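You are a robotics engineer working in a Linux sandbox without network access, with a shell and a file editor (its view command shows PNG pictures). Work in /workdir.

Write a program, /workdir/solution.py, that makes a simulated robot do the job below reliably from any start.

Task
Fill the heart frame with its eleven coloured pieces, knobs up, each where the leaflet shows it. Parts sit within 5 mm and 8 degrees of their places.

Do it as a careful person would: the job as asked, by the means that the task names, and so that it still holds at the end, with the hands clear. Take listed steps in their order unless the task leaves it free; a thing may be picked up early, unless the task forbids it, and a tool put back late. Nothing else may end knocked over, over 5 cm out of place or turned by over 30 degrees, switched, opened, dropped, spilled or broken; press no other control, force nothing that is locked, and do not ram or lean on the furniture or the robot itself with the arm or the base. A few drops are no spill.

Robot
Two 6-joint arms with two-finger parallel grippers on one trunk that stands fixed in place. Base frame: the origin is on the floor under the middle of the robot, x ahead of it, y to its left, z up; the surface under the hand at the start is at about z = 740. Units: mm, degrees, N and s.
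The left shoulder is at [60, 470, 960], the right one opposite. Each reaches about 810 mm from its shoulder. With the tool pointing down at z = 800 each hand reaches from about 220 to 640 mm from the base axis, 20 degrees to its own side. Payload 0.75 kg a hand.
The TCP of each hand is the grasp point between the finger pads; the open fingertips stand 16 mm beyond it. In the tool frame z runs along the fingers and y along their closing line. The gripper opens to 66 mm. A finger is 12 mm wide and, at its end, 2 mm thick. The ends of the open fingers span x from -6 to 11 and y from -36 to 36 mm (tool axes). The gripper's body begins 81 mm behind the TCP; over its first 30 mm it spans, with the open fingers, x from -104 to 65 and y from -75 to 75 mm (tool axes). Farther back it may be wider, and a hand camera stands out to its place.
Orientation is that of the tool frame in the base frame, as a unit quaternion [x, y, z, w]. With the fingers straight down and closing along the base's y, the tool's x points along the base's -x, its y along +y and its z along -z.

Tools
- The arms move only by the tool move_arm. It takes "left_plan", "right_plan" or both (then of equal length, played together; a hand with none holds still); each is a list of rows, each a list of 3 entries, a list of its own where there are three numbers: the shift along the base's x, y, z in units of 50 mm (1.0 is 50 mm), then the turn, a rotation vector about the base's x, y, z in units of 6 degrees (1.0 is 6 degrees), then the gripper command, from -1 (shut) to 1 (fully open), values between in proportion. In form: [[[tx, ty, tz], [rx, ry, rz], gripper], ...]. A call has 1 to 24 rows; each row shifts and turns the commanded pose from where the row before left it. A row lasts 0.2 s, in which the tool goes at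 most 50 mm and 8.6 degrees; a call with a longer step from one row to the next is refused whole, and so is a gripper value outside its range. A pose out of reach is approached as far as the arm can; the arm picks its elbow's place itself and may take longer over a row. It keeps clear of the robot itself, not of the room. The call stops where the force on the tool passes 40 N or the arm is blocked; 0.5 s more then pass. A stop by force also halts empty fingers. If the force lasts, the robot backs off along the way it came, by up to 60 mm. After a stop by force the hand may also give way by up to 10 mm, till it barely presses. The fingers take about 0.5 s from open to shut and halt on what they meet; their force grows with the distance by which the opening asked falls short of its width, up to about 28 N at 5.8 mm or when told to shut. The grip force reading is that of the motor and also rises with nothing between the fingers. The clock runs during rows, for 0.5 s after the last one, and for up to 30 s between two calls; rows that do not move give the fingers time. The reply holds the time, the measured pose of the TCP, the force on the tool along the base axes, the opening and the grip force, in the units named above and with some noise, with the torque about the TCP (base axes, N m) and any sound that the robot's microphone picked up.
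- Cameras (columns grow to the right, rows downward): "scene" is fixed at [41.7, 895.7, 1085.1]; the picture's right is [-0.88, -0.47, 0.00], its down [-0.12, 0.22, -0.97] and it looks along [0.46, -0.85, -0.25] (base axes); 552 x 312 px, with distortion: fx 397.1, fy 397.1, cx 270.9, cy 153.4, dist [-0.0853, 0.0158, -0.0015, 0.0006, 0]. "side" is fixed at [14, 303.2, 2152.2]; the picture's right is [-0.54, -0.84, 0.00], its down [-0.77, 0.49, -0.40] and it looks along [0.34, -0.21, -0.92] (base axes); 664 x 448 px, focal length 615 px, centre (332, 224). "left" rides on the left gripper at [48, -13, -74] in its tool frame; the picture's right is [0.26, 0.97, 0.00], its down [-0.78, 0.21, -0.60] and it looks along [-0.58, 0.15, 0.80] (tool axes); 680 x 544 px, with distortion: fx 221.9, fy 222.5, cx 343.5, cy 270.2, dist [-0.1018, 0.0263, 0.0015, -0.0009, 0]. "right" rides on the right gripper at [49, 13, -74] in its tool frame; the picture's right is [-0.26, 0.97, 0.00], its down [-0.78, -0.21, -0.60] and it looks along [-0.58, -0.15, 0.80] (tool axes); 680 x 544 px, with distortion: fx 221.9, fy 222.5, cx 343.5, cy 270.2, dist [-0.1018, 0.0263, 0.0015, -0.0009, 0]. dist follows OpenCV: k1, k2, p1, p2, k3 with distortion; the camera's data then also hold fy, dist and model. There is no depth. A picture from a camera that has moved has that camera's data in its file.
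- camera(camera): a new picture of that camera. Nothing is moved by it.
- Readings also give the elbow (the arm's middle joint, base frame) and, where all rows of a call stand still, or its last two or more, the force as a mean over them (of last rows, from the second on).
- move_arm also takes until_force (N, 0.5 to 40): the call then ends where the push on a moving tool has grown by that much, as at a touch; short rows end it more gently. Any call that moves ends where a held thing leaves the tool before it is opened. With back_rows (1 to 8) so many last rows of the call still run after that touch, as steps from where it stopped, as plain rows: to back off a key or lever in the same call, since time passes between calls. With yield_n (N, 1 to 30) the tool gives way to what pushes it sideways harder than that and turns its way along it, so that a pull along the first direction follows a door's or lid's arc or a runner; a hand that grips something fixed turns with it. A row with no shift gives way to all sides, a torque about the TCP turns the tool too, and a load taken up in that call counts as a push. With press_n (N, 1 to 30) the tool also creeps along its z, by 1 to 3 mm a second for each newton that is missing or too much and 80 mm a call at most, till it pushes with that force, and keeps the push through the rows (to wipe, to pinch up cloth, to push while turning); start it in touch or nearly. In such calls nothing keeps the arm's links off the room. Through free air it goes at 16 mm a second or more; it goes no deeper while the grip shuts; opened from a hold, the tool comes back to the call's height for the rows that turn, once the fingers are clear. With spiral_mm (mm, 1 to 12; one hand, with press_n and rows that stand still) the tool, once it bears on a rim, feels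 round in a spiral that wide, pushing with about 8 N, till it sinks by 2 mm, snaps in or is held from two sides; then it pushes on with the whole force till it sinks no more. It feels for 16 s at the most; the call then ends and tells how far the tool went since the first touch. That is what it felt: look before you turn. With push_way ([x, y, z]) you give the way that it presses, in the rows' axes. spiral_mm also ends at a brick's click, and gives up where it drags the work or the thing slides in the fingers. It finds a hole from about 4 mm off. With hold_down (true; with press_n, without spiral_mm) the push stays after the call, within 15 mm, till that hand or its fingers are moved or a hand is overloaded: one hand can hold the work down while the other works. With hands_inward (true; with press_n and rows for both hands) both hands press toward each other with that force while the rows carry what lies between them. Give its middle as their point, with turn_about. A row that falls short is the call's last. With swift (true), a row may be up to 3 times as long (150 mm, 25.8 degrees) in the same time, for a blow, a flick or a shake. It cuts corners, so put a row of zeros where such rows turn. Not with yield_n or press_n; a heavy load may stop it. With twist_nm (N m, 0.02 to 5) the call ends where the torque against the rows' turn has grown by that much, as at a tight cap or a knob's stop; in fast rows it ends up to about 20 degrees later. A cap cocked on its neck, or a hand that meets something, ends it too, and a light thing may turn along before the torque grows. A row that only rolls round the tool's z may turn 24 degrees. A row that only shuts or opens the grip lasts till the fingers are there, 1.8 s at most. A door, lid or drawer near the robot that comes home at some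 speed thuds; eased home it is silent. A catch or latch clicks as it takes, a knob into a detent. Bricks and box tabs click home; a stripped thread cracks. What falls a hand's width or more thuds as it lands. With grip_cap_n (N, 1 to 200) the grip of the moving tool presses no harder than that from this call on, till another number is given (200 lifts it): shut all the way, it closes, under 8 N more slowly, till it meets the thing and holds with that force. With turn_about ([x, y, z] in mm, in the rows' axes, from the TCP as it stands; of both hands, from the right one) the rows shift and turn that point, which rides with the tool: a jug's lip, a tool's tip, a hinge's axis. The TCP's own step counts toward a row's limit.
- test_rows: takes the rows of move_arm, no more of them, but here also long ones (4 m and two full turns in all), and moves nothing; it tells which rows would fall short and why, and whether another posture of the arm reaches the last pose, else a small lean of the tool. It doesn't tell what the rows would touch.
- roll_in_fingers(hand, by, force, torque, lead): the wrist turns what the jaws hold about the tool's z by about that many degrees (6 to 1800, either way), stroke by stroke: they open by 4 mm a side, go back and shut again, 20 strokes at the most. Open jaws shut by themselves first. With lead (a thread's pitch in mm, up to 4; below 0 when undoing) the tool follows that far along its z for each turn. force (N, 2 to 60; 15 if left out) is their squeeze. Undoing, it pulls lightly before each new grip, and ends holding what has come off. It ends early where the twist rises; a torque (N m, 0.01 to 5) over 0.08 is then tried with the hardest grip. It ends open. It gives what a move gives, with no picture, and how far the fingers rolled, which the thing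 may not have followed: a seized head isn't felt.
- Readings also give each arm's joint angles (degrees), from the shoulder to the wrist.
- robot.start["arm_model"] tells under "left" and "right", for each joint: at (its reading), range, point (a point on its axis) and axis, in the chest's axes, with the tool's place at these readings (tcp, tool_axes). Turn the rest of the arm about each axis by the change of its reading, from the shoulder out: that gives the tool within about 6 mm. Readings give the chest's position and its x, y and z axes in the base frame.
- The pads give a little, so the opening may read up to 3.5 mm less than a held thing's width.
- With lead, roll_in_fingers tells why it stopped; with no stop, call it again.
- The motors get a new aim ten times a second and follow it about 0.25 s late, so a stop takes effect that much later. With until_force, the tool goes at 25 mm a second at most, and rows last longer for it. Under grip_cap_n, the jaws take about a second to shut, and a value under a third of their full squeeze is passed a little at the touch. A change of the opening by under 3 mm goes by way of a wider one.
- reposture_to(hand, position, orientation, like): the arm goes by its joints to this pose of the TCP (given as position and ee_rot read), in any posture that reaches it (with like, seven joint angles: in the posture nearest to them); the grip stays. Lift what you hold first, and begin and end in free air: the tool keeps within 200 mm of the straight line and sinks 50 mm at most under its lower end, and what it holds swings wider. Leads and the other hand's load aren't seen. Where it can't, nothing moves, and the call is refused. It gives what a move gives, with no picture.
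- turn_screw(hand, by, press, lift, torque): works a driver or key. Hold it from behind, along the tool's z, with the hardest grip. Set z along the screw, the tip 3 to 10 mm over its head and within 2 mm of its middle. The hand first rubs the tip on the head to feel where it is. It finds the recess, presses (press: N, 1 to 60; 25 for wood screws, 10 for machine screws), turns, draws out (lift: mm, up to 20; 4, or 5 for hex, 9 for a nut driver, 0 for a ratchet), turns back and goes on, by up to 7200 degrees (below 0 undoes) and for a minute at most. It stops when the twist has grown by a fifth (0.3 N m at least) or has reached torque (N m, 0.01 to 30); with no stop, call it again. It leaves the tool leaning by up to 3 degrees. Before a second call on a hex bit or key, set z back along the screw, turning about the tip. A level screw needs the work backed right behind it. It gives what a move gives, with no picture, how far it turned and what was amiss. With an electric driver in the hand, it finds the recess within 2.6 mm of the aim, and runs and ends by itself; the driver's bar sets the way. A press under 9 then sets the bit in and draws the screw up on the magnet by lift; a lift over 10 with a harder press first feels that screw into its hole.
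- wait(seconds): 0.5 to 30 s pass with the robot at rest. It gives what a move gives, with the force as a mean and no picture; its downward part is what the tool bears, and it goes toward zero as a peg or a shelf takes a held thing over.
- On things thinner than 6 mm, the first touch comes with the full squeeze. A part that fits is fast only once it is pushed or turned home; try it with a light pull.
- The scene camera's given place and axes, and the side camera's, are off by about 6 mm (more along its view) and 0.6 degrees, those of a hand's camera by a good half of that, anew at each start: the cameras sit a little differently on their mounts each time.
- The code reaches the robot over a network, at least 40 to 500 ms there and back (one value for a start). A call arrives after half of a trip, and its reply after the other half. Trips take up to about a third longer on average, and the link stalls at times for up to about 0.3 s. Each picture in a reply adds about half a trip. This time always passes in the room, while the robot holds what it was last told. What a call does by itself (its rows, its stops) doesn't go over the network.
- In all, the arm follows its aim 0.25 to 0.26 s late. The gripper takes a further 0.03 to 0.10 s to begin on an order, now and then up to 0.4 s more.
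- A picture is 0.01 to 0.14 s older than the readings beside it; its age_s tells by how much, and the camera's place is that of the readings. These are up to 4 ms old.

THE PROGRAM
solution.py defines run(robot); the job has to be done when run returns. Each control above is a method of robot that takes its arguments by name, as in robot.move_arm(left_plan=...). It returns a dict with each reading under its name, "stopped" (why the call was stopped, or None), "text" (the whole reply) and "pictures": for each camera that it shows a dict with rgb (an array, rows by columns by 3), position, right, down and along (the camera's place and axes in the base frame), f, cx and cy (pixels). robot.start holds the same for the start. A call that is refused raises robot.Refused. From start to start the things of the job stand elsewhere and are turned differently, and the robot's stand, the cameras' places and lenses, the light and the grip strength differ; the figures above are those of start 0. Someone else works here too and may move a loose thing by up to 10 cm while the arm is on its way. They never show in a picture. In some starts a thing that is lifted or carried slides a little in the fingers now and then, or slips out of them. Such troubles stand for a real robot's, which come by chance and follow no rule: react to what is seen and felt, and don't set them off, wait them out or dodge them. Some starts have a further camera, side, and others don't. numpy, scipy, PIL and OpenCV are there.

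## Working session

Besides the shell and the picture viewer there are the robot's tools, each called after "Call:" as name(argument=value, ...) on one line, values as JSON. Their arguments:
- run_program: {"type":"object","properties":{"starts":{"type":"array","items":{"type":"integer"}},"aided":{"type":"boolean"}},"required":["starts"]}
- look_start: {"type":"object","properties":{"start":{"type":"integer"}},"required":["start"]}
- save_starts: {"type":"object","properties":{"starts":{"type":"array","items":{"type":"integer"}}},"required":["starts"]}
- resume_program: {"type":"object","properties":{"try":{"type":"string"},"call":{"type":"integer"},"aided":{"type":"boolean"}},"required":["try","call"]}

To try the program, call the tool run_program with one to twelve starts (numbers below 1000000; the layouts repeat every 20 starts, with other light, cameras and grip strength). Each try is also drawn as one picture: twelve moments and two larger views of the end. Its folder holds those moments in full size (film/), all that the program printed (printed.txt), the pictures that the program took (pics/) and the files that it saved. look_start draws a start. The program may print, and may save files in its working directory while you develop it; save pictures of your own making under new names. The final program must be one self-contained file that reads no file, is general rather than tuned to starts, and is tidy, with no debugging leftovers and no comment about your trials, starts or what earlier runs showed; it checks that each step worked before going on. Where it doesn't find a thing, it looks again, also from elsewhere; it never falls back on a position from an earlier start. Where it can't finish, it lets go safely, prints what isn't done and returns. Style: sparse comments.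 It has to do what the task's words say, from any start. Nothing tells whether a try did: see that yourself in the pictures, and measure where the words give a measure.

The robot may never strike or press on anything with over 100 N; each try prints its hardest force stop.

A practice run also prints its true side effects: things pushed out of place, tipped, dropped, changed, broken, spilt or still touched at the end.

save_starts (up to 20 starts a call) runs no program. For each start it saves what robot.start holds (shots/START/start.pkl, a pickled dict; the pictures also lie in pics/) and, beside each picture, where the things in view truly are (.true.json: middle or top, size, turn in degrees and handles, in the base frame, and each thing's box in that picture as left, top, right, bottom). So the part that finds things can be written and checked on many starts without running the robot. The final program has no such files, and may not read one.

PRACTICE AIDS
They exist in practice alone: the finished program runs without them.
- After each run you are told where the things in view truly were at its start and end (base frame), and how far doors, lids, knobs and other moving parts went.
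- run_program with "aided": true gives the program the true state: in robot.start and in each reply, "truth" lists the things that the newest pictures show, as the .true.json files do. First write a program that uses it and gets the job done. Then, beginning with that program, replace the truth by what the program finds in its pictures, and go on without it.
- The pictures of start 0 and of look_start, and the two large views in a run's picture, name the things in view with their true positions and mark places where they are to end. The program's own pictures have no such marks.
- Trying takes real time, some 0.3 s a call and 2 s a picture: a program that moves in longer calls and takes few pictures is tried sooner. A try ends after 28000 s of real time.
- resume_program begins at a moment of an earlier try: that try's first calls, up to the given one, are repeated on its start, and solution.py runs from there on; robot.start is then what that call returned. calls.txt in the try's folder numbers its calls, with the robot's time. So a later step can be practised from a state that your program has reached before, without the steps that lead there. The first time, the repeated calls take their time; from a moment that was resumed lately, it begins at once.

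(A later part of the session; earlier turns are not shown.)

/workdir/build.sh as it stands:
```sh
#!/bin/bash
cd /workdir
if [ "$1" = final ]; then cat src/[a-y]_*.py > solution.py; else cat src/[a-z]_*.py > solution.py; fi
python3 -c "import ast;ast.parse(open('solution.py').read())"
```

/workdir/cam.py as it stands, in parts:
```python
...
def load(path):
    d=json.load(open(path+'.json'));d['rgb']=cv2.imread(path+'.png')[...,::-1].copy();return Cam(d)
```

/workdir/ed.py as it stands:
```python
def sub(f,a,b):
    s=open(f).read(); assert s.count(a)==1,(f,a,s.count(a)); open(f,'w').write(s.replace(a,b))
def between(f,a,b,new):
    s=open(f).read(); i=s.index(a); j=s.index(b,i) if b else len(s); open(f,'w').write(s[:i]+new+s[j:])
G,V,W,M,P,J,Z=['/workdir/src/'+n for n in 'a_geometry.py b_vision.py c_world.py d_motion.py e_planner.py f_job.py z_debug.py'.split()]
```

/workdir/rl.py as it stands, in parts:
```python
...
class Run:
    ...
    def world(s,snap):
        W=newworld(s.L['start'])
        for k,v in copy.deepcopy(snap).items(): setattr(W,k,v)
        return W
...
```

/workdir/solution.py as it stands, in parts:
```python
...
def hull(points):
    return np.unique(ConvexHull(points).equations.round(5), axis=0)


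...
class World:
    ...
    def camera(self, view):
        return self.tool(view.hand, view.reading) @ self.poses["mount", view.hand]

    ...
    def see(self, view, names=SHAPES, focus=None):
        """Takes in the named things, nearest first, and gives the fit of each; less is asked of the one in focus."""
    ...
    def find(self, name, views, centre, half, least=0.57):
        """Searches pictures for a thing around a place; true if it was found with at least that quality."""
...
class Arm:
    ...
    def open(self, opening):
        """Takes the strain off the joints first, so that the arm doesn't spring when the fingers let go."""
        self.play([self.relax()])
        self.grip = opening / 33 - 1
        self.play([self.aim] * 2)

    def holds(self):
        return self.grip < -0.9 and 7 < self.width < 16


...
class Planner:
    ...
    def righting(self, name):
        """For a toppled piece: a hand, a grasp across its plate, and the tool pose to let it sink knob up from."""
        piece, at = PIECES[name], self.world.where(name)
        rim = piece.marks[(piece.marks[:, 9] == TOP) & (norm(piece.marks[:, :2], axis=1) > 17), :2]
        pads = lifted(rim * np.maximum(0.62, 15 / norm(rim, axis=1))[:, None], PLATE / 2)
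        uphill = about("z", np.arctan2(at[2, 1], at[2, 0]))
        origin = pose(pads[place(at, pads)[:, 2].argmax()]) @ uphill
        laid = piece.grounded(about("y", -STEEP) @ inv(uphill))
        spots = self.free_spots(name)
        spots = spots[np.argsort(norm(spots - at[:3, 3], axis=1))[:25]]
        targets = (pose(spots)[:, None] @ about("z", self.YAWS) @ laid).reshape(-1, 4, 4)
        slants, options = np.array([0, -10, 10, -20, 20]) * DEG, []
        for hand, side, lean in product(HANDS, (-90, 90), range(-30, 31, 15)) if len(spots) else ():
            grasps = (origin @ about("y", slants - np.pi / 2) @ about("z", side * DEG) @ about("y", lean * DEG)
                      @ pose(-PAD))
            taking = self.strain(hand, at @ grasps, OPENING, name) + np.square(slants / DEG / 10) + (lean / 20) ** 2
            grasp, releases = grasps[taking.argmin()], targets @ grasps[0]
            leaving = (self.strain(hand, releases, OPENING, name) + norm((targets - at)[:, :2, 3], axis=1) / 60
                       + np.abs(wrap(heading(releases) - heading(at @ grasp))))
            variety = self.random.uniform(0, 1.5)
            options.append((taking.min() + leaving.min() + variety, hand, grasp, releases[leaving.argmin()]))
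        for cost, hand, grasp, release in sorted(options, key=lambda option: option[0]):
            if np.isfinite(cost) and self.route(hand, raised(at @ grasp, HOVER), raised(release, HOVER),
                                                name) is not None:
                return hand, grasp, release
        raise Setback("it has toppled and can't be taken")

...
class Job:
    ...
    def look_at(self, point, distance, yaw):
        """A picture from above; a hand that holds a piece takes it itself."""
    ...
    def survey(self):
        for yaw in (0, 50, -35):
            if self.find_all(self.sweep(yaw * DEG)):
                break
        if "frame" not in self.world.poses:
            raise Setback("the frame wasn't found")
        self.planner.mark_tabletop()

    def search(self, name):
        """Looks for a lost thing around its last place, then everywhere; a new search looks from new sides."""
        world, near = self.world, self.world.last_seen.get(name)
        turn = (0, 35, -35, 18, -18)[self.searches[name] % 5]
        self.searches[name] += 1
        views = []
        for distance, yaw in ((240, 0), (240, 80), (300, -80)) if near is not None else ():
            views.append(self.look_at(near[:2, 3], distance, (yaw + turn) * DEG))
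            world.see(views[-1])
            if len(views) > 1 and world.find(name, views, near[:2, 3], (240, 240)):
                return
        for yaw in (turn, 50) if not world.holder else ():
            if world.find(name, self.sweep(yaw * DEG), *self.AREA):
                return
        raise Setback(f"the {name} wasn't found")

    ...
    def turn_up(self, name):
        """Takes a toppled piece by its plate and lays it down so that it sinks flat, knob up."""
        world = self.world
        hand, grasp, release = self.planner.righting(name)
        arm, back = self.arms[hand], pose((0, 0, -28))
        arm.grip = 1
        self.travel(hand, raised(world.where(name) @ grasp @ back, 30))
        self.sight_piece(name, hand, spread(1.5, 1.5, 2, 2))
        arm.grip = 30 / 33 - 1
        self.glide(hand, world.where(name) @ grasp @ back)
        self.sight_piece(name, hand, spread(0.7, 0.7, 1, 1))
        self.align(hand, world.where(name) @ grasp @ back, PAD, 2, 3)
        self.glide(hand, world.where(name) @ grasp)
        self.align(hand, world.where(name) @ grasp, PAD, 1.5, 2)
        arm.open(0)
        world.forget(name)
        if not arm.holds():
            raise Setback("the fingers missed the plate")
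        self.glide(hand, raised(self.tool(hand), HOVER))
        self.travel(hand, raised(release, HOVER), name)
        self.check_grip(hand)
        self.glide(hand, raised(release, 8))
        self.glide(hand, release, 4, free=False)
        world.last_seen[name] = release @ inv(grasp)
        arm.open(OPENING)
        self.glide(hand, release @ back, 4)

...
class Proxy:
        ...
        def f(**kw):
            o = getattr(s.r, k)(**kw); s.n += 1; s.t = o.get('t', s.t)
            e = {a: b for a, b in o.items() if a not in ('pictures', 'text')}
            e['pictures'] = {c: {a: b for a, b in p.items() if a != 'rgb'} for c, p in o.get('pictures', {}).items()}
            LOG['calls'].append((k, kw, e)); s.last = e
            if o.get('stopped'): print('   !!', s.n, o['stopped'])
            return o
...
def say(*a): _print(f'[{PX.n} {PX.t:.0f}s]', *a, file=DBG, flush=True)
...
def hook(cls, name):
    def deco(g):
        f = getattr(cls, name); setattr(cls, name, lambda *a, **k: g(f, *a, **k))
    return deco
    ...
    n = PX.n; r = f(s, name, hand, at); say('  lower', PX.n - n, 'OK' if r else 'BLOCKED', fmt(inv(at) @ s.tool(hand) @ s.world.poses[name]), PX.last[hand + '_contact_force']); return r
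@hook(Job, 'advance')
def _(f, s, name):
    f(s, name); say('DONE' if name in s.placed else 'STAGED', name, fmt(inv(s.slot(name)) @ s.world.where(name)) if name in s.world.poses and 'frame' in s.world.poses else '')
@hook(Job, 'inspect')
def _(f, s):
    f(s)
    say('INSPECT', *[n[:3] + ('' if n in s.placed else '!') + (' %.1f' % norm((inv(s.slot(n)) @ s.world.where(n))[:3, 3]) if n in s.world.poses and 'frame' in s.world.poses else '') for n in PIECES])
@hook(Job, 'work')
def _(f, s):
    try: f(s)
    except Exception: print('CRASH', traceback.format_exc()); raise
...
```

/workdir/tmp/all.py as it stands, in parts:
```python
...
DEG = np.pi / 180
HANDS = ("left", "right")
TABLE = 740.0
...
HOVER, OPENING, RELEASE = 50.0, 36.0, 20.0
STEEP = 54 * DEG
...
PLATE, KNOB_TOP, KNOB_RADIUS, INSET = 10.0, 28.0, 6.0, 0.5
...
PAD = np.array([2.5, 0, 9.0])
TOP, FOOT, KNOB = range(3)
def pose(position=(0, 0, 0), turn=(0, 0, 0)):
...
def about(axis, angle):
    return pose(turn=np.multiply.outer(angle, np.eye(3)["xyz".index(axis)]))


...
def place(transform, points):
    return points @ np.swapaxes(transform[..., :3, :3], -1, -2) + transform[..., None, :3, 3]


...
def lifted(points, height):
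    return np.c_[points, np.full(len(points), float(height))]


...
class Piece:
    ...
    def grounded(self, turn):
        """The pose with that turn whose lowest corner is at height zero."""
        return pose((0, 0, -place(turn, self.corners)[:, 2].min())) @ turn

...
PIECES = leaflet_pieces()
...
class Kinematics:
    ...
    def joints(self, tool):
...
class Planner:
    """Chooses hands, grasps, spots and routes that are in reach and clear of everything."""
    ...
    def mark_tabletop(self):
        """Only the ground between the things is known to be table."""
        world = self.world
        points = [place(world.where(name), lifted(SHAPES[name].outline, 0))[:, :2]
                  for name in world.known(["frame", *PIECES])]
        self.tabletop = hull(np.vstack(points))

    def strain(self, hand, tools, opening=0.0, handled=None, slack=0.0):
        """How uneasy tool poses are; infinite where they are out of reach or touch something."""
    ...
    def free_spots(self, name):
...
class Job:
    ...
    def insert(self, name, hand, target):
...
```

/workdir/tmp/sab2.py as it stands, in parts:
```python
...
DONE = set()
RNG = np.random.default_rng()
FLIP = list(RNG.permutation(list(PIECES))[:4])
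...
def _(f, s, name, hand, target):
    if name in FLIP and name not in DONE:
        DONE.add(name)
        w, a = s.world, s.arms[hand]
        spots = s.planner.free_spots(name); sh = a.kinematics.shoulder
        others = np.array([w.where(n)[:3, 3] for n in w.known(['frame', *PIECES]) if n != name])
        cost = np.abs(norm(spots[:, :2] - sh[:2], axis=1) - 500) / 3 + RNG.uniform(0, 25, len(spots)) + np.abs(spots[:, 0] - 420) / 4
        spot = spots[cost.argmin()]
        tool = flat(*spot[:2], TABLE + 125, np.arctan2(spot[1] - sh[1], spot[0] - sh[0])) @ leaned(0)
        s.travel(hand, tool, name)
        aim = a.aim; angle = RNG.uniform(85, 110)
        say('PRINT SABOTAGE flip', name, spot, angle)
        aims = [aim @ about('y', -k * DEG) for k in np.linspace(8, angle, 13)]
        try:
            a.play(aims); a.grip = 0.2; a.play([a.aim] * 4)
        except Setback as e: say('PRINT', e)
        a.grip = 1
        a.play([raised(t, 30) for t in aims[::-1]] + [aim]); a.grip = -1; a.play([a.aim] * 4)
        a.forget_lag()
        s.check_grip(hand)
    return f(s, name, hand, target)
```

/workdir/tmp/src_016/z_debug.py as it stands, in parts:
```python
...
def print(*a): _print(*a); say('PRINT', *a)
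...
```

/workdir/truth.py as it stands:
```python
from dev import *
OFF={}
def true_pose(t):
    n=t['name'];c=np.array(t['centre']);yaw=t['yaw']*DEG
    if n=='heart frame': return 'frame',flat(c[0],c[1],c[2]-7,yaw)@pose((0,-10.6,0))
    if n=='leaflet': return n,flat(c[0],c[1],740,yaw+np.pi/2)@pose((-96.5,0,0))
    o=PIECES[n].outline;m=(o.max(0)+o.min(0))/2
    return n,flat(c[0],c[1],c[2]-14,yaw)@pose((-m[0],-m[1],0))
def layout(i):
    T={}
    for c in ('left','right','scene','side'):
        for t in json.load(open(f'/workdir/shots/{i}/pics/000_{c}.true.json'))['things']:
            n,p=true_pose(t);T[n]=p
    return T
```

```bash
cd /workdir && for s in 120 121 122; do echo == $s; grep -E 'SABOT|RIGHTING|find |PRINT|DONE' runs/017_start$s/debug.txt | sed -n '14,200p' | uniq -f2 | cut -c1-190 | head -70; done
```

```text
== 120
[34 86s] PRINT SABOTAGE flip red square [ 475. -300.  740.] 86.81208109125038
[36 90s] PRINT the right arm was stopped (out of reach)
[38 95s] PRINT red square: the right arm was stopped (out of reach)
[41 98s] PRINT red square: there is no clear way
[43 104s] PRINT red square: the right arm was stopped (out of reach)
[53 118s] PRINT green triangle: the right arm was stopped (out of reach)
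[69 138s] PRINT yellow triangle: the right arm was stopped (out of reach)
[85 158s] PRINT purple triangle: the right arm was stopped (out of reach)
[104 186s] PRINT SABOTAGE flip purple triangle [ 475. -300.  740.] 100.8505234081822
[106 189s] PRINT the right arm was stopped (out of reach)
[108 191s] PRINT purple triangle: the right arm was stopped (out of reach)
[109 193s] PRINT purple triangle: there is no clear way
[109 193s] PRINT blue rhomboid: there is no clear way
[111 196s] PRINT white triangle: the right arm was stopped (out of reach)
[141 243s] DONE white triangle [-2.7 -2.1 -0.  -0.6  0. ]
[146 258s] find brown quadrant 146 [ 342.  -171.5  740.  -141.3    0. ]
[146 258s] PRINT brown quadrant: it isn't where it was
[264 423s] DONE brown quadrant [ 0.7 -0.6  0.1 -0.   0.1]
[290 461s] DONE orange quadrant [ 0.9 -0.1  0.2  0.8  0.1]
[302 478s] PRINT SABOTAGE flip black quadrant [500. 225. 740.] 103.37356859403081
[304 482s] PRINT the left arm was stopped (out of reach)
[306 484s] PRINT black quadrant: the left arm was stopped (out of reach)
[311 493s] find black quadrant 311 [522.5 220.3 740.  -76.2   0. ]
[337 546s] DONE black quadrant [-0.4  1.5  0.3  0.8  0.1]
[382 620s] DONE teal wedge [1.2 0.5 0.3 0.  0.1]
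[415 672s] DONE pink wedge [-1.8 -0.4  0.3  1.5  0.1]
[425 700s] find red square 425 [ 500.5 -330.1  740.   -21.8    0. ]
[451 740s] DONE red square [0.4 1.6 0.1 0.1 0.1]
[479 783s] DONE green triangle [-1.  -0.7  0.2  0.   0.1]
[514 842s] PRINT SABOTAGE flip yellow triangle [500. 225. 740.] 91.81001823163369
[516 845s] PRINT the left arm was stopped (out of reach)
[518 850s] PRINT yellow triangle: the left arm was stopped (out of reach)
[523 858s] find yellow triangle 523 [514.9 219.5 740.  -16.    0. ]
[553 908s] DONE yellow triangle [ 1.7  0.5  0.3 -0.   0.1]
[559 925s] find purple triangle 559 [ 421.4 -276.3  754.9 -158.9   90.8]
[559 925s] RIGHTING purple triangle right from [ 421.4 -276.3  754.9 -158.9   90.8] tool [ 429.3 -281.4  785.4  111.9  179.2] to [ 409.3 -277.4  783.    70.   144. ]
[578 963s] find purple triangle 578 NOT FOUND
[581 974s] find purple triangle 581 [ 415.6 -273.8  740.  -152.2    0. ]
[633 1065s] DONE purple triangle [ 0.1 -1.4  0.3  0.   0.1]
[663 1108s] DONE blue rhomboid [ 0.5 -0.8  0.3 -0.4  0.1]
[668 1125s] PRINT All eleven pieces are in place.
== 121
[30 76s] PRINT SABOTAGE flip red square [ 475. -300.  740.] 89.05643747261605
[34 86s] PRINT red square: it slipped out
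[41 94s] find red square 41 [ 607.1 -142.9  740.  -120.     0. ]
[67 134s] DONE red square [-1.6  0.1 -0.  -0.2  0. ]
[93 171s] DONE green triangle [ 0.1 -1.4  0.1 -0.1  0. ]
[126 217s] DONE yellow triangle [ 0.1 -1.1  0.1 -0.3  0. ]
[162 277s] PRINT SABOTAGE flip purple triangle [ 425. -150.  740.] 106.28706022524909
[166 288s] PRINT purple triangle: it slipped out
[173 298s] find purple triangle 173 [360.9 -40.2 758.4 -11.9  41.4]
[175 307s] find purple triangle 175 [360.2 -44.4 751.  -14.6  16.1]
[175 307s] PRINT purple triangle: it isn't where it was
[188 328s] PRINT purple triangle: it can't be made out in the fingers
[222 380s] DONE purple triangle [-1.7  1.1  0.1 -0.4  0. ]
[251 417s] DONE blue rhomboid [-0.9 -1.9  0.2 -0.5  0. ]
[285 461s] DONE white triangle [-2.2 -2.1  0.2 -0.1  0. ]
[313 497s] DONE brown quadrant [-0.4 -0.5  0.1  0.1  0. ]
[360 576s] DONE orange quadrant [-0.7 -1.4  0.3 -0.2  0.1]
[372 593s] PRINT SABOTAGE flip black quadrant [475. 200. 740.] 87.41873356635789
[374 596s] PRINT the left arm was stopped (out of reach)
[376 599s] PRINT black quadrant: the left arm was stopped (out of reach)
[381 607s] find black quadrant 381 [451.8 217.  760.7 136.6 135.1]
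[381 607s] RIGHTING black quadrant left from [451.8 217.  760.7 136.6 135.1] tool [470.  196.8 779.1  10.8 142.2] to [466.2 235.7 786.5 -10.  141.4]
[383 624s] find black quadrant 383 [448.2 277.6 740.  -63.5   0. ]
[383 624s] PRINT black quadrant: it isn't where it was
[417 669s] DONE black quadrant [ 1.4 -1.5  0.2 -0.4  0.1]
[452 717s] DONE teal wedge [-1.8 -1.   0.3  1.7  0.1]
[468 745s] PRINT SABOTAGE flip pink wedge [ 425. -200.  740.] 101.19387981022757
[472 755s] PRINT pink wedge: it slipped out
[479 765s] find pink wedge 479 [ 438.8 -153.   740.   146.7    0. ]
[505 799s] DONE pink wedge [-2.5 -1.7  0.3  0.5  0.1]
[512 820s] PRINT All eleven pieces are in place.
== 122
[42 99s] DONE red square [-0.4  1.1  0.1  0.2  0. ]
[56 125s] PRINT SABOTAGE flip green triangle [350.  75. 740.] 101.95115609285494
[58 128s] PRINT the left arm was stopped (out of reach)
[60 131s] PRINT green triangle: the left arm was stopped (out of reach)
[65 140s] find green triangle 65 [ 362.8   63.9  740.  -133.7    0. ]
[91 181s] DONE green triangle [ 1.3 -0.3  0.1 -0.2  0. ]
[120 222s] DONE yellow triangle [0.6 0.3 0.1 0.4 0. ]
[156 275s] DONE purple triangle [-0.4  1.   0.2 -1.   0.1]
[178 321s] PRINT blue rhomboid: it isn't where it was
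[183 336s] find blue rhomboid 183 [ 399.7  131.4  740.  -170.1    0. ]
[195 366s] PRINT SABOTAGE flip blue rhomboid [425. 150. 740.] 89.69839948140722
[197 369s] PRINT the left arm was stopped (out of reach)
[199 372s] PRINT blue rhomboid: the left arm was stopped (out of reach)
[204 382s] find blue rhomboid 204 [ 416.6  153.8  740.  -120.4    0. ]
[251 465s] DONE blue rhomboid [ 0.5 -1.1  0.3 -0.5  0. ]
[282 512s] DONE white triangle [ 0.  -1.5  0.3  0.3  0. ]
[334 604s] DONE brown quadrant [2.  1.8 0.2 0.4 0. ]
[367 663s] PRINT SABOTAGE flip orange quadrant [ 450. -225.  740.] 105.04382994093714
[369 666s] PRINT the right arm was stopped (out of reach)
[371 669s] PRINT orange quadrant: the right arm was stopped (out of reach)
[376 678s] find orange quadrant 376 [ 499.8 -190.7  761.7 -109.3  133. ]
[376 678s] PRINT orange quadrant: it has toppled and can't be taken
[404 730s] DONE black quadrant [ 0.5  0.8  0.3 -0.4  0.1]
[437 791s] PRINT SABOTAGE flip teal wedge [ 425. -225.  740.] 92.19336992284737
[439 794s] PRINT the right arm was stopped (out of reach)
[441 800s] PRINT teal wedge: the right arm was stopped (out of reach)
[446 809s] find teal wedge 446 [ 426.3 -183.1  740.     7.4    0. ]
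[472 851s] DONE teal wedge [-2.   0.2  0.3 -0.3  0.1]
[522 917s] DONE pink wedge [-1.4  0.2  0.4  1.   0.1]
[526 929s] PRINT orange quadrant: it has toppled and can't be taken
[535 962s] PRINT Not in place: orange quadrant
```

```bash
cd /workdir && cat > tmp/r1.py <<'EOF'
import sys;sys.path.insert(0,'/workdir')
from rl import *
R=Run('017.122');name='orange quadrant'
W0,_=R.at(20);P0=Planner(W0);P0.mark_tabletop()
W=R.world(R.L['end']);P=Planner(W);P.tabletop=P0.tabletop
at=W.poses[name];print(at.round(2));piece=PIECES[name]
print(place(at,piece.corners).round(0)[:len(piece.outline)], place(at,np.array([(0,0,28.)])))
rim = piece.marks[(piece.marks[:, 9] == TOP) & (norm(piece.marks[:, :2], axis=1) > 17), :2]
pads = lifted(rim * np.maximum(0.62, 15 / norm(rim, axis=1))[:, None], PLATE / 2)
uphill = about("z", np.arctan2(at[2, 1], at[2, 0]))
origin = pose(pads[place(at, pads)[:, 2].argmax()]) @ uphill
laid = piece.grounded(about("y", -STEEP) @ inv(uphill))
spots=P.free_spots(name);spots = spots[np.argsort(norm(spots - at[:3, 3], axis=1))[:25]]
targets = (pose(spots)[:, None] @ about("z", P.YAWS) @ laid).reshape(-1, 4, 4)
slants=np.array([0, -10, 10, -20, 20]) * DEG
for hand, side, lean in product(HANDS, (-90, 90), range(-30, 31, 15)):
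    grasps = (origin @ about("y", slants - np.pi / 2) @ about("z", side * DEG) @ about("y", lean * DEG) @ pose(-PAD))
    T=at@grasps
    print(hand,side,lean,P.strain(hand,T,OPENING,name).round(1),P.strain(hand,targets@grasps[0],OPENING,name).min().round(1),T[0,:3,2].round(2),(W.kinematics[hand].joints(T[0])/DEG).round(),(place(T,P.BODY)[...,2].min(-1)-TABLE).round())
for d,ns in (('017.121',(379,381,383)),):
    R=Run(d)
    for n in ns: print(n,[ (t['middle'],t.get('tilt')) for t in R.L['calls'][n-1][2]['truth'] if t['name']=='black quadrant'])
R=Run('017.120')
for n in (34,35,36,37,38,39,40,41,42,43,50,100,109,110,111,112,113):
    k,kw,e=R.L['calls'][n-1];print(n,k,len(list(kw.values())[0]),e.get('right_position'),e.get('right_joint angles'),e.get('stopped'))
EOF
python3 tmp/r1.py
```

```text
[[  -0.02    0.83    0.56  499.48]
 [   0.86   -0.27    0.44 -191.12]
 [   0.51    0.49   -0.71  762.15]
 [   0.      0.      0.      1.  ]]
[[ 500. -220.  745.]
 [ 466. -175.  746.]
 [ 473. -171.  753.]
 [ 481. -169.  761.]
 [ 490. -169.  768.]
 [ 499. -172.  774.]
 [ 508. -175.  779.]
 [ 517. -181.  782.]
 [ 526. -188.  784.]
 [ 533. -197.  785.]] [[ 515.06 -178.93  742.33]]
left -90 -30 [inf inf inf inf inf] inf [-0.17 -0.77 -0.61] [-45.  94.   1. -49.  62.  10.] [ 13.  -2.  28. -16.  43.]
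left -90 -15 [inf inf inf inf inf] inf [-0.38 -0.63 -0.68] [-44.  93.   1. -47.  78.   8.] [30. 12. 48. -5. 64.]
left -90 0 [inf inf inf inf inf] inf [-0.56 -0.44 -0.71] [-45.  92.   1. -45.  93.   7.] [33. 19. 48.  3. 63.]
left -90 15 [inf inf inf inf inf] 13.0 [-0.7  -0.22 -0.68] [-45.  93.   1. -43. 107.   7.] [ 22.   5.  38. -10.  54.]
left -90 30 [inf inf inf inf inf] inf [-0.79  0.02 -0.61] [-47.  93.   1. -41. 121.   8.] [ -3. -15.  10. -25.  23.]
left 90 -30 [inf inf inf inf inf] inf [-0.79  0.02 -0.61] [ -47.   93.    1.  -41.  121. -172.] [ 13.  -2.  28. -16.  43.]
left 90 -15 [inf inf inf inf inf] 9.1 [-0.7  -0.22 -0.68] [ -45.   93.    1.  -43.  107. -173.] [30. 12. 48. -5. 64.]
left 90 0 [inf inf inf inf inf] inf [-0.56 -0.44 -0.71] [ -45.   92.    1.  -45.   93. -173.] [33. 19. 48.  3. 63.]
left 90 15 [inf inf inf inf inf] inf [-0.38 -0.63 -0.68] [ -44.   93.    1.  -47.   78. -172.] [ 22.   5.  38. -10.  54.]
left 90 30 [inf inf inf inf inf] inf [-0.17 -0.77 -0.61] [ -45.   95.    1.  -49.   61. -170.] [ -3. -15.  10. -25.  23.]
right -90 -30 [inf inf inf inf inf] inf [-0.17 -0.77 -0.61] [ 41.  95.   1. -35. 125.  71.] [ 13.  -2.  28. -16.  43.]
right -90 -15 [inf inf inf inf inf] 0.4 [-0.38 -0.63 -0.68] [ 37.  93.   1. -21. 129.  76.] [30. 12. 48. -5. 64.]
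right -90 0 [inf inf inf inf inf] 0.2 [-0.56 -0.44 -0.71] [ 32.  93.   1.  -5. 131.  82.] [33. 19. 48.  3. 63.]
right -90 15 [inf inf inf inf inf] 3.5 [-0.7  -0.22 -0.68] [ 28.  93.   1.  10. 132.  90.] [ 22.   5.  38. -10.  54.]
right -90 30 [inf inf inf inf inf] inf [-0.79  0.02 -0.61] [ 23.  95.   1.  26. 131.  97.] [ -3. -15.  10. -25.  23.]
right 90 -30 [inf inf inf inf inf] inf [-0.79  0.02 -0.61] [ 24.  95.   1.  26. 131. -82.] [ 13.  -2.  28. -16.  43.]
right 90 -15 [inf inf inf inf inf] 0.4 [-0.7  -0.22 -0.68] [ 28.  93.   1.  11. 132. -90.] [30. 12. 48. -5. 64.]
right 90 0 [inf inf inf inf inf] 0.2 [-0.56 -0.44 -0.71] [ 33.  93.   1.  -5. 131. -97.] [33. 19. 48.  3. 63.]
right 90 15 [inf inf inf inf inf] 3.5 [-0.38 -0.63 -0.68] [  37.   93.    1.  -20.  129. -104.] [ 22.   5.  38. -10.  54.]
right 90 30 [inf inf inf inf inf] inf [-0.17 -0.77 -0.61] [  42.   95.    1.  -35.  126. -109.] [ -3. -15.  10. -25.  23.]Traceback (most recent call last):
  File "/workdir/tmp/r1.py", line 22, in <module>
    for n in ns: print(n,[ (t['middle'],t.get('tilt')) for t in R.L['calls'][n-1][2]['truth'] if t['name']=='black quadrant'])
                            ~^^^^^^^^^^
KeyError: 'middle'
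```

```bash
cd /workdir && cat > tmp/r2.py <<'EOF'
import sys;sys.path.insert(0,'/workdir')
from rl import *
for d,ns in (('017.121',(379,381,383)),):
    R=Run(d)
    for n in ns: print(n,[ {k:v for k,v in t.items() if k not in ('box','size')} for t in R.L['calls'][n-1][2]['truth'] if t['name']=='black quadrant'])
R=Run('017.120')
for n in (34,35,36,37,38,39,40,41,42,43,50,100,104,105,106,107,108,109,110,111,112,113):
    k,kw,e=R.L['calls'][n-1];print(n,k,len(list(kw.values())[0]),e.get('right_position'),e.get('right_joint angles'),e.get('stopped'))
EOF
python3 tmp/r2.py; tail -5 runs/017_start122/calls.txt
```

```text
379 [{'name': 'black quadrant', 'centre': [457.0, 211.0, 751.0], 'yaw': -24.0, 'tilt': 136, 'foot_top_z': [707.0, 795.0]}]
381 [{'name': 'black quadrant', 'centre': [457.0, 211.0, 751.0], 'yaw': -24.0, 'tilt': 136, 'foot_top_z': [707.0, 795.0]}]
383 [{'name': 'black quadrant', 'centre': [443.0, 275.0, 754.0], 'yaw': -63.0, 'tilt': 0, 'foot_top_z': [740.0, 768.0]}]
34 move_arm 10 [476.8, -299.9, 870.0] [22.5, 24.9, 0.0, 92.3, -0.8, 61.9, 1.0] None
35 move_arm 13 [476.7, -300.7, 871.5] [22.4, 11.0, 0.0, 126.5, -21.9, 1.5, 21.6] None
36 move_arm 1 [474.2, -301.9, 883.5] [22.5, 8.8, 0.0, 126.5, -13.9, 3.8, 13.0] None
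37 move_arm 19 [479.1, -298.2, 909.1] [23.1, 5.9, 0.0, 128.7, 31.4, -3.6, -31.2] None
38 move_arm 1 [478.6, -298.1, 919.2] [22.9, 4.4, 0.0, 128.4, 40.2, -2.0, -40.0] None
39 move_arm 2 [478.7, -298.0, 919.6] [22.9, 4.3, 0.0, 128.4, 39.7, -2.0, -39.4] None
40 move_arm 11 [479.8, -296.9, 927.1] [23.1, 3.5, 0.0, 128.3, 40.8, -2.4, -39.9] None
41 move_arm 1 [479.5, -296.9, 930.6] [23.1, 3.0, 0.0, 128.4, 45.5, -2.2, -44.7] None
42 move_arm 15 [518.9, -318.1, 906.8] [20.2, 28.5, 0.0, 78.8, 175.3, -72.4, -120.0] None
43 move_arm 1 [517.5, -318.5, 912.4] [20.2, 28.5, 0.0, 77.6, 175.3, -74.5, -120.0] None
50 move_arm 8 [531.8, -287.6, 914.0] [22.9, 32.6, 0.0, 70.4, 175.4, -76.7, -162.9] None
100 move_arm 2 [541.5, -240.3, 771.0] [28.7, 38.8, 0.0, 94.2, 159.1, -25.0, -143.5] None
104 move_arm 6 [475.6, -305.1, 864.0] [23.6, 25.4, 0.0, 93.0, 175.2, -61.6, -175.1] None
105 move_arm 13 [480.4, -304.7, 873.1] [21.1, 11.3, 0.0, 129.9, 175.1, 8.5, -175.4] None
106 move_arm 1 [477.5, -306.2, 883.5] [21.1, 9.1, 0.0, 129.9, 173.6, 5.8, -173.7] None
107 move_arm 20 [483.2, -305.5, 902.5] [19.9, 12.4, 0.0, 138.2, 174.8, 38.1, -175.0] None
108 move_arm 1 [481.6, -307.5, 908.6] [19.6, 10.4, 0.0, 138.2, 174.1, 35.2, -174.3] None
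109 move_arm 2 [481.4, -307.6, 908.7] [19.6, 10.3, 0.0, 138.2, 174.1, 35.0, -174.3] None
110 move_arm 21 [481.9, -307.8, 909.3] [19.8, 10.3, 0.0, 138.2, 175.4, 35.1, -174.9] None
111 move_arm 1 [480.7, -307.7, 916.2] [20.0, 8.4, 0.0, 138.0, 175.5, 32.3, -175.0] None
112 move_arm 24 [463.1, -197.5, 828.4] [42.2, 38.4, 0.0, 80.1, -21.9, 67.7, -73.6] None
113 move_arm 1 [462.0, -194.3, 826.0] [43.7, 39.0, 0.0, 80.3, -25.0, 67.7, -72.2] None
531 950.4 s move_arm
532 950.8 s camera
533 956.4 s move_arm
534 956.6 s camera
535 962.0 s move_arm
```

```bash
cd /workdir && cat > tmp/e3.py <<'EOF'
import sys;sys.path.insert(0,'/workdir')
from ed import *
sub(P,'''slants, options = np.array([0, -10, 10, -20, 20]) * DEG, []''','''slants, options = np.array([0, -10, 10, -20, 20, -30, 30, -40, 40]) * DEG, []''')
sub(P,'''np.square(slants / DEG / 10)''','''np.square(slants / DEG / 15)''')
sub(J,'''        self.planner.mark_tabletop()

''','''        self.planner.mark_tabletop()
        for name in PIECES:
            self.world.last_seen.setdefault(name, self.world.poses["frame"])

''')
sub(J,'''        world, near = self.world, self.world.last_seen.get(name)
        turn = (0, 35, -35, 18, -18)[self.searches[name] % 5]
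        self.searches[name] += 1
        views = []
        for distance, yaw in ((240, 0), (240, 80), (300, -80)) if near is not None else ():
            views.append(self.look_at(near[:2, 3], distance, (yaw + turn) * DEG))
            world.see(views[-1])
            if len(views) > 1 and world.find(name, views, near[:2, 3], (240, 240)):
''','''        world, near, views = self.world, self.world.last_seen[name][:2, 3], []
        turn = (0, 35, -35, 18, -18)[self.searches[name] % 5]
        self.searches[name] += 1
        for distance, yaw in ((240, 0), (240, 80), (300, -80)):
            views.append(self.look_at(near, distance, (yaw + turn) * DEG))
            world.see(views[-1])
            if len(views) > 1 and world.find(name, views, near, (240, 240)):
''')
sub(J,'''        arm.grip = 30 / 33 - 1
''','''        arm.grip = OPENING / 33 - 1
''')
sub(M,'''7 < self.width < 16''','''6 < self.width < 30''')
EOF
python3 tmp/e3.py; cat > tmp/mkres.py <<'EOF'
import sys,pickle,glob
d=sorted(glob.glob('/workdir/runs/'+sys.argv[1].replace('.','_start')))[-1]
L=pickle.load(open(d+'/log.pkl','rb'))
def plain(x):
    if isinstance(x,dict): return {k:plain(v) for k,v in x.items()}
    if hasattr(x,'tolist'): return x.tolist()
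    if isinstance(x,(list,tuple)): return [plain(v) for v in x]
    return x
print('''

# ---- resume (dev only)
_run2 = run
def run(robot):
    start = dict(robot.start)
    start.update(robot.wait(seconds=0.5))
    start['arm_model'] = %r
    start.setdefault('chest position', %r)
    start['pictures'] = {h: robot.camera(camera=h)['pictures'][h] for h in HANDS}
    class R:
        def __getattr__(s, k): return getattr(robot, k)
    r = R(); r.start = start
    _run2(r)
@hook(Arm, 'open')
def _(f, s, o):
    f(s, o); say('  width', o, s.width)
''' % (plain(L['start']['arm_model']), plain(L['start']['chest position'])))
EOF
./build.sh && python3 tmp/mkres.py 017.122 >> solution.py
```

```text
(no output)
```

Call:
resume_program(try="017_start122", call=535, aided=true)

```text
start 122: the program ran to its end; ended at 1512 s after 288 calls; force stops 0; side effects: none; picture: runs/018_start122/film.png
truly, at the start (base frame, mm): heart frame middle [460.0, -38.0, 747.0], turned -94.0 degrees; red square middle [605.0, -452.0, 754.0], turned 133.0 degrees; yellow triangle middle [397.0, 174.0, 754.0], turned -13.0 degrees; blue rhomboid middle [348.0, 398.0, 754.0], turned -170.0 degrees; white triangle middle [346.0, -475.0, 754.0], turned 105.0 degrees; green triangle middle [567.0, 173.0, 754.0], turned -102.0 degrees; purple triangle middle [573.0, -301.0, 754.0], turned 171.0 degrees; orange quadrant middle [306.0, 265.0, 754.0], turned 163.0 degrees; teal wedge middle [434.0, 300.0, 754.0], turned 91.0 degrees; pink wedge middle [538.0, -215.0, 754.0], turned -73.0 degrees; black quadrant middle [526.0, 365.0, 754.0], turned 60.0 degrees; brown quadrant middle [375.0, -235.0, 754.0], turned 103.0 degrees
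truly, at the end (base frame, mm): heart frame middle [460.0, -38.0, 747.0], turned -94.0 degrees; red square middle [409.0, -34.0, 760.0], turned 177.0 degrees; yellow triangle middle [426.0, -77.0, 760.0], turned -94.0 degrees; blue rhomboid middle [467.0, -59.0, 760.0], turned -94.0 degrees; white triangle middle [511.0, -40.0, 760.0], turned -95.0 degrees; green triangle middle [432.0, 5.0, 760.0], turned -94.0 degrees; purple triangle middle [473.0, 3.0, 760.0], turned -94.0 degrees; orange quadrant middle [510.0, -191.0, 751.0], turned 91.0 degrees; teal wedge middle [516.0, -104.0, 760.0], turned -96.0 degrees; pink wedge middle [519.0, -61.0, 760.0], turned -94.0 degrees; black quadrant middle [523.0, -1.0, 760.0], turned -94.0 degrees; brown quadrant middle [496.0, 30.0, 760.0], turned -94.0 degrees
yellow triangle: it isn't where it was
purple triangle: it isn't where it was
orange quadrant: it has toppled and can't be taken
orange quadrant: it has toppled and can't be taken
orange quadrant: it has toppled and can't be taken
orange quadrant: it has toppled and can't be taken
orange quadrant: it has toppled and can't be taken
orange quadrant: it has toppled and can't be taken
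orange quadrant: it has toppled and can't be taken
orange quadrant: it has toppled and can't be taken
orange quadrant: it has toppled and can't be taken
orange quadrant: it has toppled and can't be taken
orange quadrant: it has toppled and can't be taken
orange quadrant: it has toppled and can't be taken
orange quadrant: it has toppled and can't be taken
orange quadrant: it has toppled and can't be taken
orange quadrant: it has toppled and can't be taken
orange quadrant: it has toppled and can't be taken
orange quadrant: it has toppled and can't be taken
orange quadrant: it has toppled and can't be taken
orange quadrant: it has toppled and can't be taken
orange quadrant: it has toppled and can't be taken
orange quadrant: it has toppled and can't be taken
orange quadrant: it has toppled and can't be taken
orange quadrant: it has toppled and can't be taken
orange quadrant: it has toppled and can't be taken
Not in place: orange quadrant
```

```bash
cd /workdir && sed -i 's/slants=np.array(\[0, -10, 10, -20, 20\])/slants=np.array([0,10,20,30,40,50,60])/; /^for d,ns/,$d' tmp/r1.py && sed -i 's/T\[0,:3,2\].round(2),(W.kinematics\[hand\].joints(T\[0\])/T[4,:3,2].round(2),(W.kinematics[hand].joints(T[4])/' tmp/r1.py && python3 tmp/r1.py | tail -10; grep -E 'find|PLAN|PRINT' runs/018_start122/debug.txt | head -40
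```

```text
right -90 -30 [inf inf inf 6.5 0.  0.  0.7] inf [ 0.25 -0.44 -0.86] [ 42.  67.  48. -31.  75. 103.] [13. 28. 43. 50. 56. 56. 50.]
right -90 -15 [inf inf inf  7.  0.  0.  0.] 0.4 [ 0.09 -0.26 -0.96] [ 37.  65.  48. -16.  73.  93.] [30. 48. 64. 72. 78. 78. 72.]
right -90 0 [ inf  inf  inf 14.5  0.   0.   0. ] 0.2 [-0.07 -0.05 -1.  ] [31. 65. 45. -1. 74. 83.] [33. 48. 63. 76. 88. 88. 76.]
right -90 15 [inf inf inf inf 4.4 0.4 0. ] 3.5 [-0.23  0.15 -0.96] [26. 68. 41. 14. 79. 75.] [22. 38. 54. 67. 79. 79. 67.]
right -90 30 [inf inf inf inf inf inf inf] inf [-0.37  0.35 -0.86] [21. 74. 35. 27. 86. 69.] [-3. 10. 23. 37. 51. 51. 37.]
right 90 -30 [inf inf inf inf 2.6 0.  0.8] inf [-0.37  0.35 -0.86] [  21.   73.   36.   27.   86. -111.] [13. 28. 43. 50. 56. 56. 50.]
right 90 -15 [inf inf inf inf 0.1 0.  0. ] 0.4 [-0.23  0.15 -0.96] [  26.   68.   42.   14.   79. -105.] [30. 48. 64. 72. 78. 78. 72.]
right 90 0 [ inf  inf  inf 12.4  0.   0.   0. ] 0.2 [-0.07 -0.05 -1.  ] [ 32.  65.  46.  -1.  74. -96.] [33. 48. 63. 76. 88. 88. 76.]
right 90 15 [inf inf inf 6.7 0.  0.  0. ] 3.5 [ 0.09 -0.26 -0.96] [ 37.  65.  48. -16.  73. -86.] [22. 38. 54. 67. 79. 79. 67.]
right 90 30 [inf inf inf inf 0.6 0.6 inf] inf [ 0.25 -0.44 -0.86] [ 42.  67.  48. -31.  75. -76.] [-3. 10. 23. 37. 51. 51. 37.]
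[18 992s] find red square 18 [405.6 -30.5 740.   85.    0. ]
[18 992s] find green triangle 18 [436.4   6.2 740.  -94.5   0. ]
[18 992s] find yellow triangle 18 [430.6 -74.7 740.  -94.2   0. ]
[18 992s] find purple triangle 18 [466.2   6.3 740.  -93.7   0. ]
[18 992s] find blue rhomboid 18 [471.2 -54.6 740.   86.5   0. ]
[18 992s] find brown quadrant 18 [495.6  35.9 740.  -95.5   0. ]
[18 992s] find orange quadrant 18 NOT FOUND
[18 992s] find teal wedge 18 [517.3 -96.5 740.  -93.8   0. ]
[18 992s] find pink wedge 18 [521.7 -67.6 740.  -93.4   0. ]
[18 992s] find frame 18 [447.8 -36.6 740.  -94.1   0. ]
[18 992s] find leaflet [ 652.8 -104.1  740.5   -0.4    0.8]
[18 992s] find white triangle 18 [498.3 -39.9 746.  -93.4   0. ]
[18 992s] find orange quadrant 18 NOT FOUND
[18 992s] find black quadrant 18 [524.7   0.5 746.  -94.3   0. ]
[36 1055s] find orange quadrant 36 NOT FOUND
[36 1055s] find orange quadrant 36 NOT FOUND
[54 1093s] find orange quadrant 54 NOT FOUND
[54 1093s] find orange quadrant 54 NOT FOUND
[54 1093s] PLAN red square right lean 0 final from [405.8 -33.  740.   85.3   0. ]
[85 1144s] PLAN green triangle left lean -15 final from [435.9   6.4 740.  -94.2   0. ]
[116 1194s] PLAN yellow triangle right lean 0 final from [429.6 -78.5 740.  -94.1   0. ]
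[120 1207s] PRINT yellow triangle: it isn't where it was
[124 1216s] find yellow triangle 124 [430.9 -79.5 746.  -94.4   0. ]
[124 1216s] PLAN purple triangle right lean 20 final from [463.7   5.4 740.  -94.    0. ]
[126 1225s] PRINT purple triangle: it isn't where it was
[131 1241s] find purple triangle 131 [466.1   1.5 746.  -94.1   0. ]
[131 1241s] PLAN blue rhomboid right lean 5 final from [464.4 -60.5 740.2  86.3   0. ]
[162 1295s] PLAN brown quadrant left lean 15 final from [495.5  35.7 740.2 -95.2   0. ]
[167 1308s] find brown quadrant 167 [493.7  35.2 746.  -94.5   0. ]
[195 1354s] find orange quadrant 195 NOT FOUND
[198 1366s] find orange quadrant 198 [ 498.2 -194.2  757.4 -108.2  134.9]
[198 1366s] PRINT orange quadrant: it has toppled and can't be taken
[198 1366s] PRINT orange quadrant: it has toppled and can't be taken
[198 1366s] PRINT orange quadrant: it has toppled and can't be taken
[198 1366s] PRINT orange quadrant: it has toppled and can't be taken
[198 1366s] PRINT orange quadrant: it has toppled and can't be taken
[198 1366s] PRINT orange quadrant: it has toppled and can't be taken
[198 1366s] PRINT orange quadrant: it has toppled and can't be taken
[198 1366s] PRINT orange quadrant: it has toppled and can't be taken
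[198 1366s] PLAN teal wedge right lean 10 final from [519.8 -99.9 740.2 -93.8   0. ]
```

```bash
cd /workdir && python3 - <<'EOF'
s=open('tmp/mkres.py').read()
s=s.replace("@hook(Arm, 'open')","""@hook(Planner, 'mark_tabletop')
def _(f, s): s.tabletop = hull(np.array([(300, -450), (650, -450), (650, 450), (300, 450)], float))
@hook(Job, 'find_all')
def _(f, s, views):
    s.world.find('frame', views, *s.AREA); f(s, views); return True
@hook(Arm, 'open')""")
open('tmp/mkres.py','w').write(s)
EOF
./build.sh && python3 tmp/mkres.py 017.122 >> solution.py
```

```text
(no output)
```

Call:
resume_program(try="017_start122", call=535, aided=true)

```text
start 122: the program ran to its end; ended at 1262 s after 146 calls; force stops 0; side effects: none; picture: runs/019_start122/film.png
truly, at the start (base frame, mm): heart frame middle [460.0, -38.0, 747.0], turned -94.0 degrees; red square middle [605.0, -452.0, 754.0], turned 133.0 degrees; yellow triangle middle [397.0, 174.0, 754.0], turned -13.0 degrees; blue rhomboid middle [348.0, 398.0, 754.0], turned -170.0 degrees; white triangle middle [346.0, -475.0, 754.0], turned 105.0 degrees; green triangle middle [567.0, 173.0, 754.0], turned -102.0 degrees; purple triangle middle [573.0, -301.0, 754.0], turned 171.0 degrees; orange quadrant middle [306.0, 265.0, 754.0], turned 163.0 degrees; teal wedge middle [434.0, 300.0, 754.0], turned 91.0 degrees; pink wedge middle [538.0, -215.0, 754.0], turned -73.0 degrees; black quadrant middle [526.0, 365.0, 754.0], turned 60.0 degrees; brown quadrant middle [375.0, -235.0, 754.0], turned 103.0 degrees
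truly, at the end (base frame, mm): heart frame middle [460.0, -38.0, 747.0], turned -94.0 degrees; red square middle [408.0, -35.0, 760.0], turned 176.0 degrees; yellow triangle middle [426.0, -77.0, 760.0], turned -94.0 degrees; blue rhomboid middle [469.0, -60.0, 760.0], turned -94.0 degrees; white triangle middle [511.0, -42.0, 760.0], turned -94.0 degrees; green triangle middle [433.0, 5.0, 760.0], turned -94.0 degrees; purple triangle middle [475.0, 2.0, 760.0], turned -94.0 degrees; orange quadrant middle [486.0, -110.0, 760.0], turned -94.0 degrees; teal wedge middle [516.0, -102.0, 760.0], turned -93.0 degrees; pink wedge middle [519.0, -62.0, 760.0], turned -94.0 degrees; black quadrant middle [523.0, -1.0, 760.0], turned -94.0 degrees; brown quadrant middle [497.0, 30.0, 760.0], turned -94.0 degrees
pink wedge: it isn't where it was
All eleven pieces are in place.
```

```bash
cd /workdir && d=$(ls -d runs/*_start122 | tail -1); echo $d; grep -E -A200 -m1 'RIGHTING' $d/debug.txt | cut -c1-200 | head -60
```

```text
runs/019_start122
[82 1137s] RIGHTING orange quadrant right from [ 500.6 -191.1  756.4 -107.7  134.8] tool [ 524.  -191.   776.7  -52.7  164.3] to [ 514.  -238.4  786.5   -0.   141.4]
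[84 1147s]   see r fra94 tea!56 ora84 lea83
[86 1149s]   see r fra93 tea!53 ora82
[87 1151s]   align 1 [ 2.2  0.   5.6  0.  -0.3 -0.3] -> [ 0.3 -0.1  1.4  0.1 -0.1  0. ]
[88 1153s]   align 0 [-1.4 -0.4 -1.9 -0.1  0.2 -0. ] -> [-1.4 -0.4 -1.9 -0.1  0.2 -0. ]
[90 1156s]   width 0 16.6
[96 1168s]   width 36.0 35.8
[97 1171s] STAGED orange quadrant 
[99 1174s]   see r fra90 tea86 yel90(s5) blu!55 whi86 lea85 red91(s4) pur83 gre81 bro!45
[101 1178s]   see r fra80 tea88 pin!37 blu76 whi88 lea92 red77 bla73 pur77 bro73
[101 1178s] find orange quadrant 101 [ 498.5 -218.3  740.  -129.8    0. ]
[101 1178s] PLAN orange quadrant right lean 0 final from [ 498.5 -218.3  740.  -129.8    0. ]
[104 1194s]   see r fra95 ora74 lea95
[106 1197s]   see r fra95 ora79 lea94
[106 1197s]   align 0 [-1.3  0.  -3.1 -0.2 -0.1 -0.1] -> [-1.3  0.  -3.1 -0.2 -0.1 -0.1]
[107 1199s]   align 0 [ 0.9  1.  -1.2  0.1  0.2 -0.3] -> [ 0.9  1.  -1.2  0.1  0.2 -0.3]
[109 1202s]   width 0 10.7
[112 1205s]   see r fra95 ora78 lea92 | ora off [107.1  21.6  41.8 -36.7   0.5] held [ 2.9 -0.2 30. ]
[114 1208s]   see r fra84 ora85 blu80(s4) yel60(s4) whi89(s4) pin!44 tea77 red63 bla92 lea94 | ora off [-2.2 -0.7 45.7  0.   0.7] held [ 3.2 -0.2 29.8]
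[116 1211s]   see r fra85 ora77 blu76(s4) yel!44 whi88(s4) pin!46 tea78 red!30 bla86 lea94 | ora off [ 0.4  0.4 14.8  0.7  0.5] held [ 3.3 -0.2 29.8]
[120 1216s]   align 4 [ 0.9  0.8 -0.8  0.5 -0.  -0.7] -> [-0.4  1.3  0.2 -0.  -0.  -0. ]
[121 1216s]   see r fra84 ora78 blu76 yel!43 whi87 pin!45 tea60 red!35 bla83 lea94 | ora off [ 0.5  2.2 13.6  0.3  0.2] held [ 3.3 -0.1 29.8]
[125 1222s]   align 4 [-0.9  0.5  0.4  0.   0.2  0.2] -> [ 1.   1.3  1.9  0.1 -0.1  0. ]
[126 1222s]   see r fra85 ora77 blu80 yel!47 whi89 pin!45 tea71 red!52 bla85 lea94 | ora off [ 1.4  0.4 11.8  0.6  0.2] held [ 3.3 -0.2 29.8]
[127 1224s]   align 1 [ 1.2  1.6  2.2  0.1 -0.1 -0.1] -> [-0.5  0.5 -1.5  0.1 -0.  -0. ]
[128 1226s]   lower 1 OK [-0.4 -0.1 -0.5  0.   0.4] [1.0, 1.3, -0.4]
[131 1230s]   lower 2 OK [-0.4  0.8  0.7 -0.1  0.4] [-1.7, -1.9, 1.7]
[133 1233s]   width 20.0 19.8
[136 1236s]   see r fra86 blu73 yel80 ora90 whi93 pin!46 tea74 red93 bla92 lea81
[136 1236s] DONE orange quadrant [ 1.  -0.2 -0.  -0.3  0. ]
[136 1236s] DONE black quadrant [ 0.7  0.9  0.3 -0.1  2.2]
[136 1236s] DONE teal wedge [-0.9  1.2  0.1  1.1  0.1]
[136 1236s] PLAN pink wedge right lean 15 stage [ 350. -125.  740.  -10.    0.] from [518.8 -62.8 746.   41.3   0. ]
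[138 1244s] find pink wedge 138 [520.2 -63.6 746.  -93.5   0. ]
[138 1244s]   see r fra86 ora81 tea66 pin83 blu83 yel94 whi92 red82 pur81 bla80 gre!37 lea82
[138 1244s] PRINT pink wedge: it isn't where it was
[138 1244s] DONE pink wedge [-0.7  0.1  0.1  0.3  0. ]
[140 1250s]   see r fra92 blu85 whi90 pin87 tea76 ora89 yel84 pur85 bla87 red90 gre77 bro89(s4) lea90
[142 1256s]   see r fra90 yel91 red88 blu77 ora88 gre87 pur80 whi92 tea82 pin87 bla81 bro77 lea91
[142 1256s] INSPECT red 1.1 gre 0.8 yel 1.0 pur 2.3 blu 1.7 whi 0.5 bro 1.2 ora 1.0 bla 1.0 tea 1.3 pin 0.9
[143 1262s] PRINT All eleven pieces are in place.
[143 1262s] cpu 64 bands [array([1.7, 8.1, 2.2, 1. , 0.4, 1.7]), array([1.1, 7.4, 4.1, 1. , 2.1, 0.1])]
```

```bash
cd /workdir && python3 - <<'EOF'
s=open('tmp/sab2.py').read()
s=s.replace("[:4])","[:7])").replace("RNG.uniform(85, 110)","RNG.uniform(66, 76)").replace("TABLE + 125","TABLE + RNG.uniform(100, 120)")
s+='''@hook(Job, 'advance')
def _(f, s, name):
    p = s.planner
    if not hasattr(p, 'awk0'): p.awk0 = p.awkward
    p.awkward = np.square((p.LEANS / DEG + 30) / 4) if name in FLIP and name not in DONE else p.awk0
    f(s, name)
@hook(Arm, 'open')
def _(f, s, o):
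    f(s, o); say('  width', o, s.width)
'''
open('tmp/sab2.py','w').write(s)
EOF
./build.sh && cat tmp/sab2.py >> solution.py
```

```text
(no output)
```

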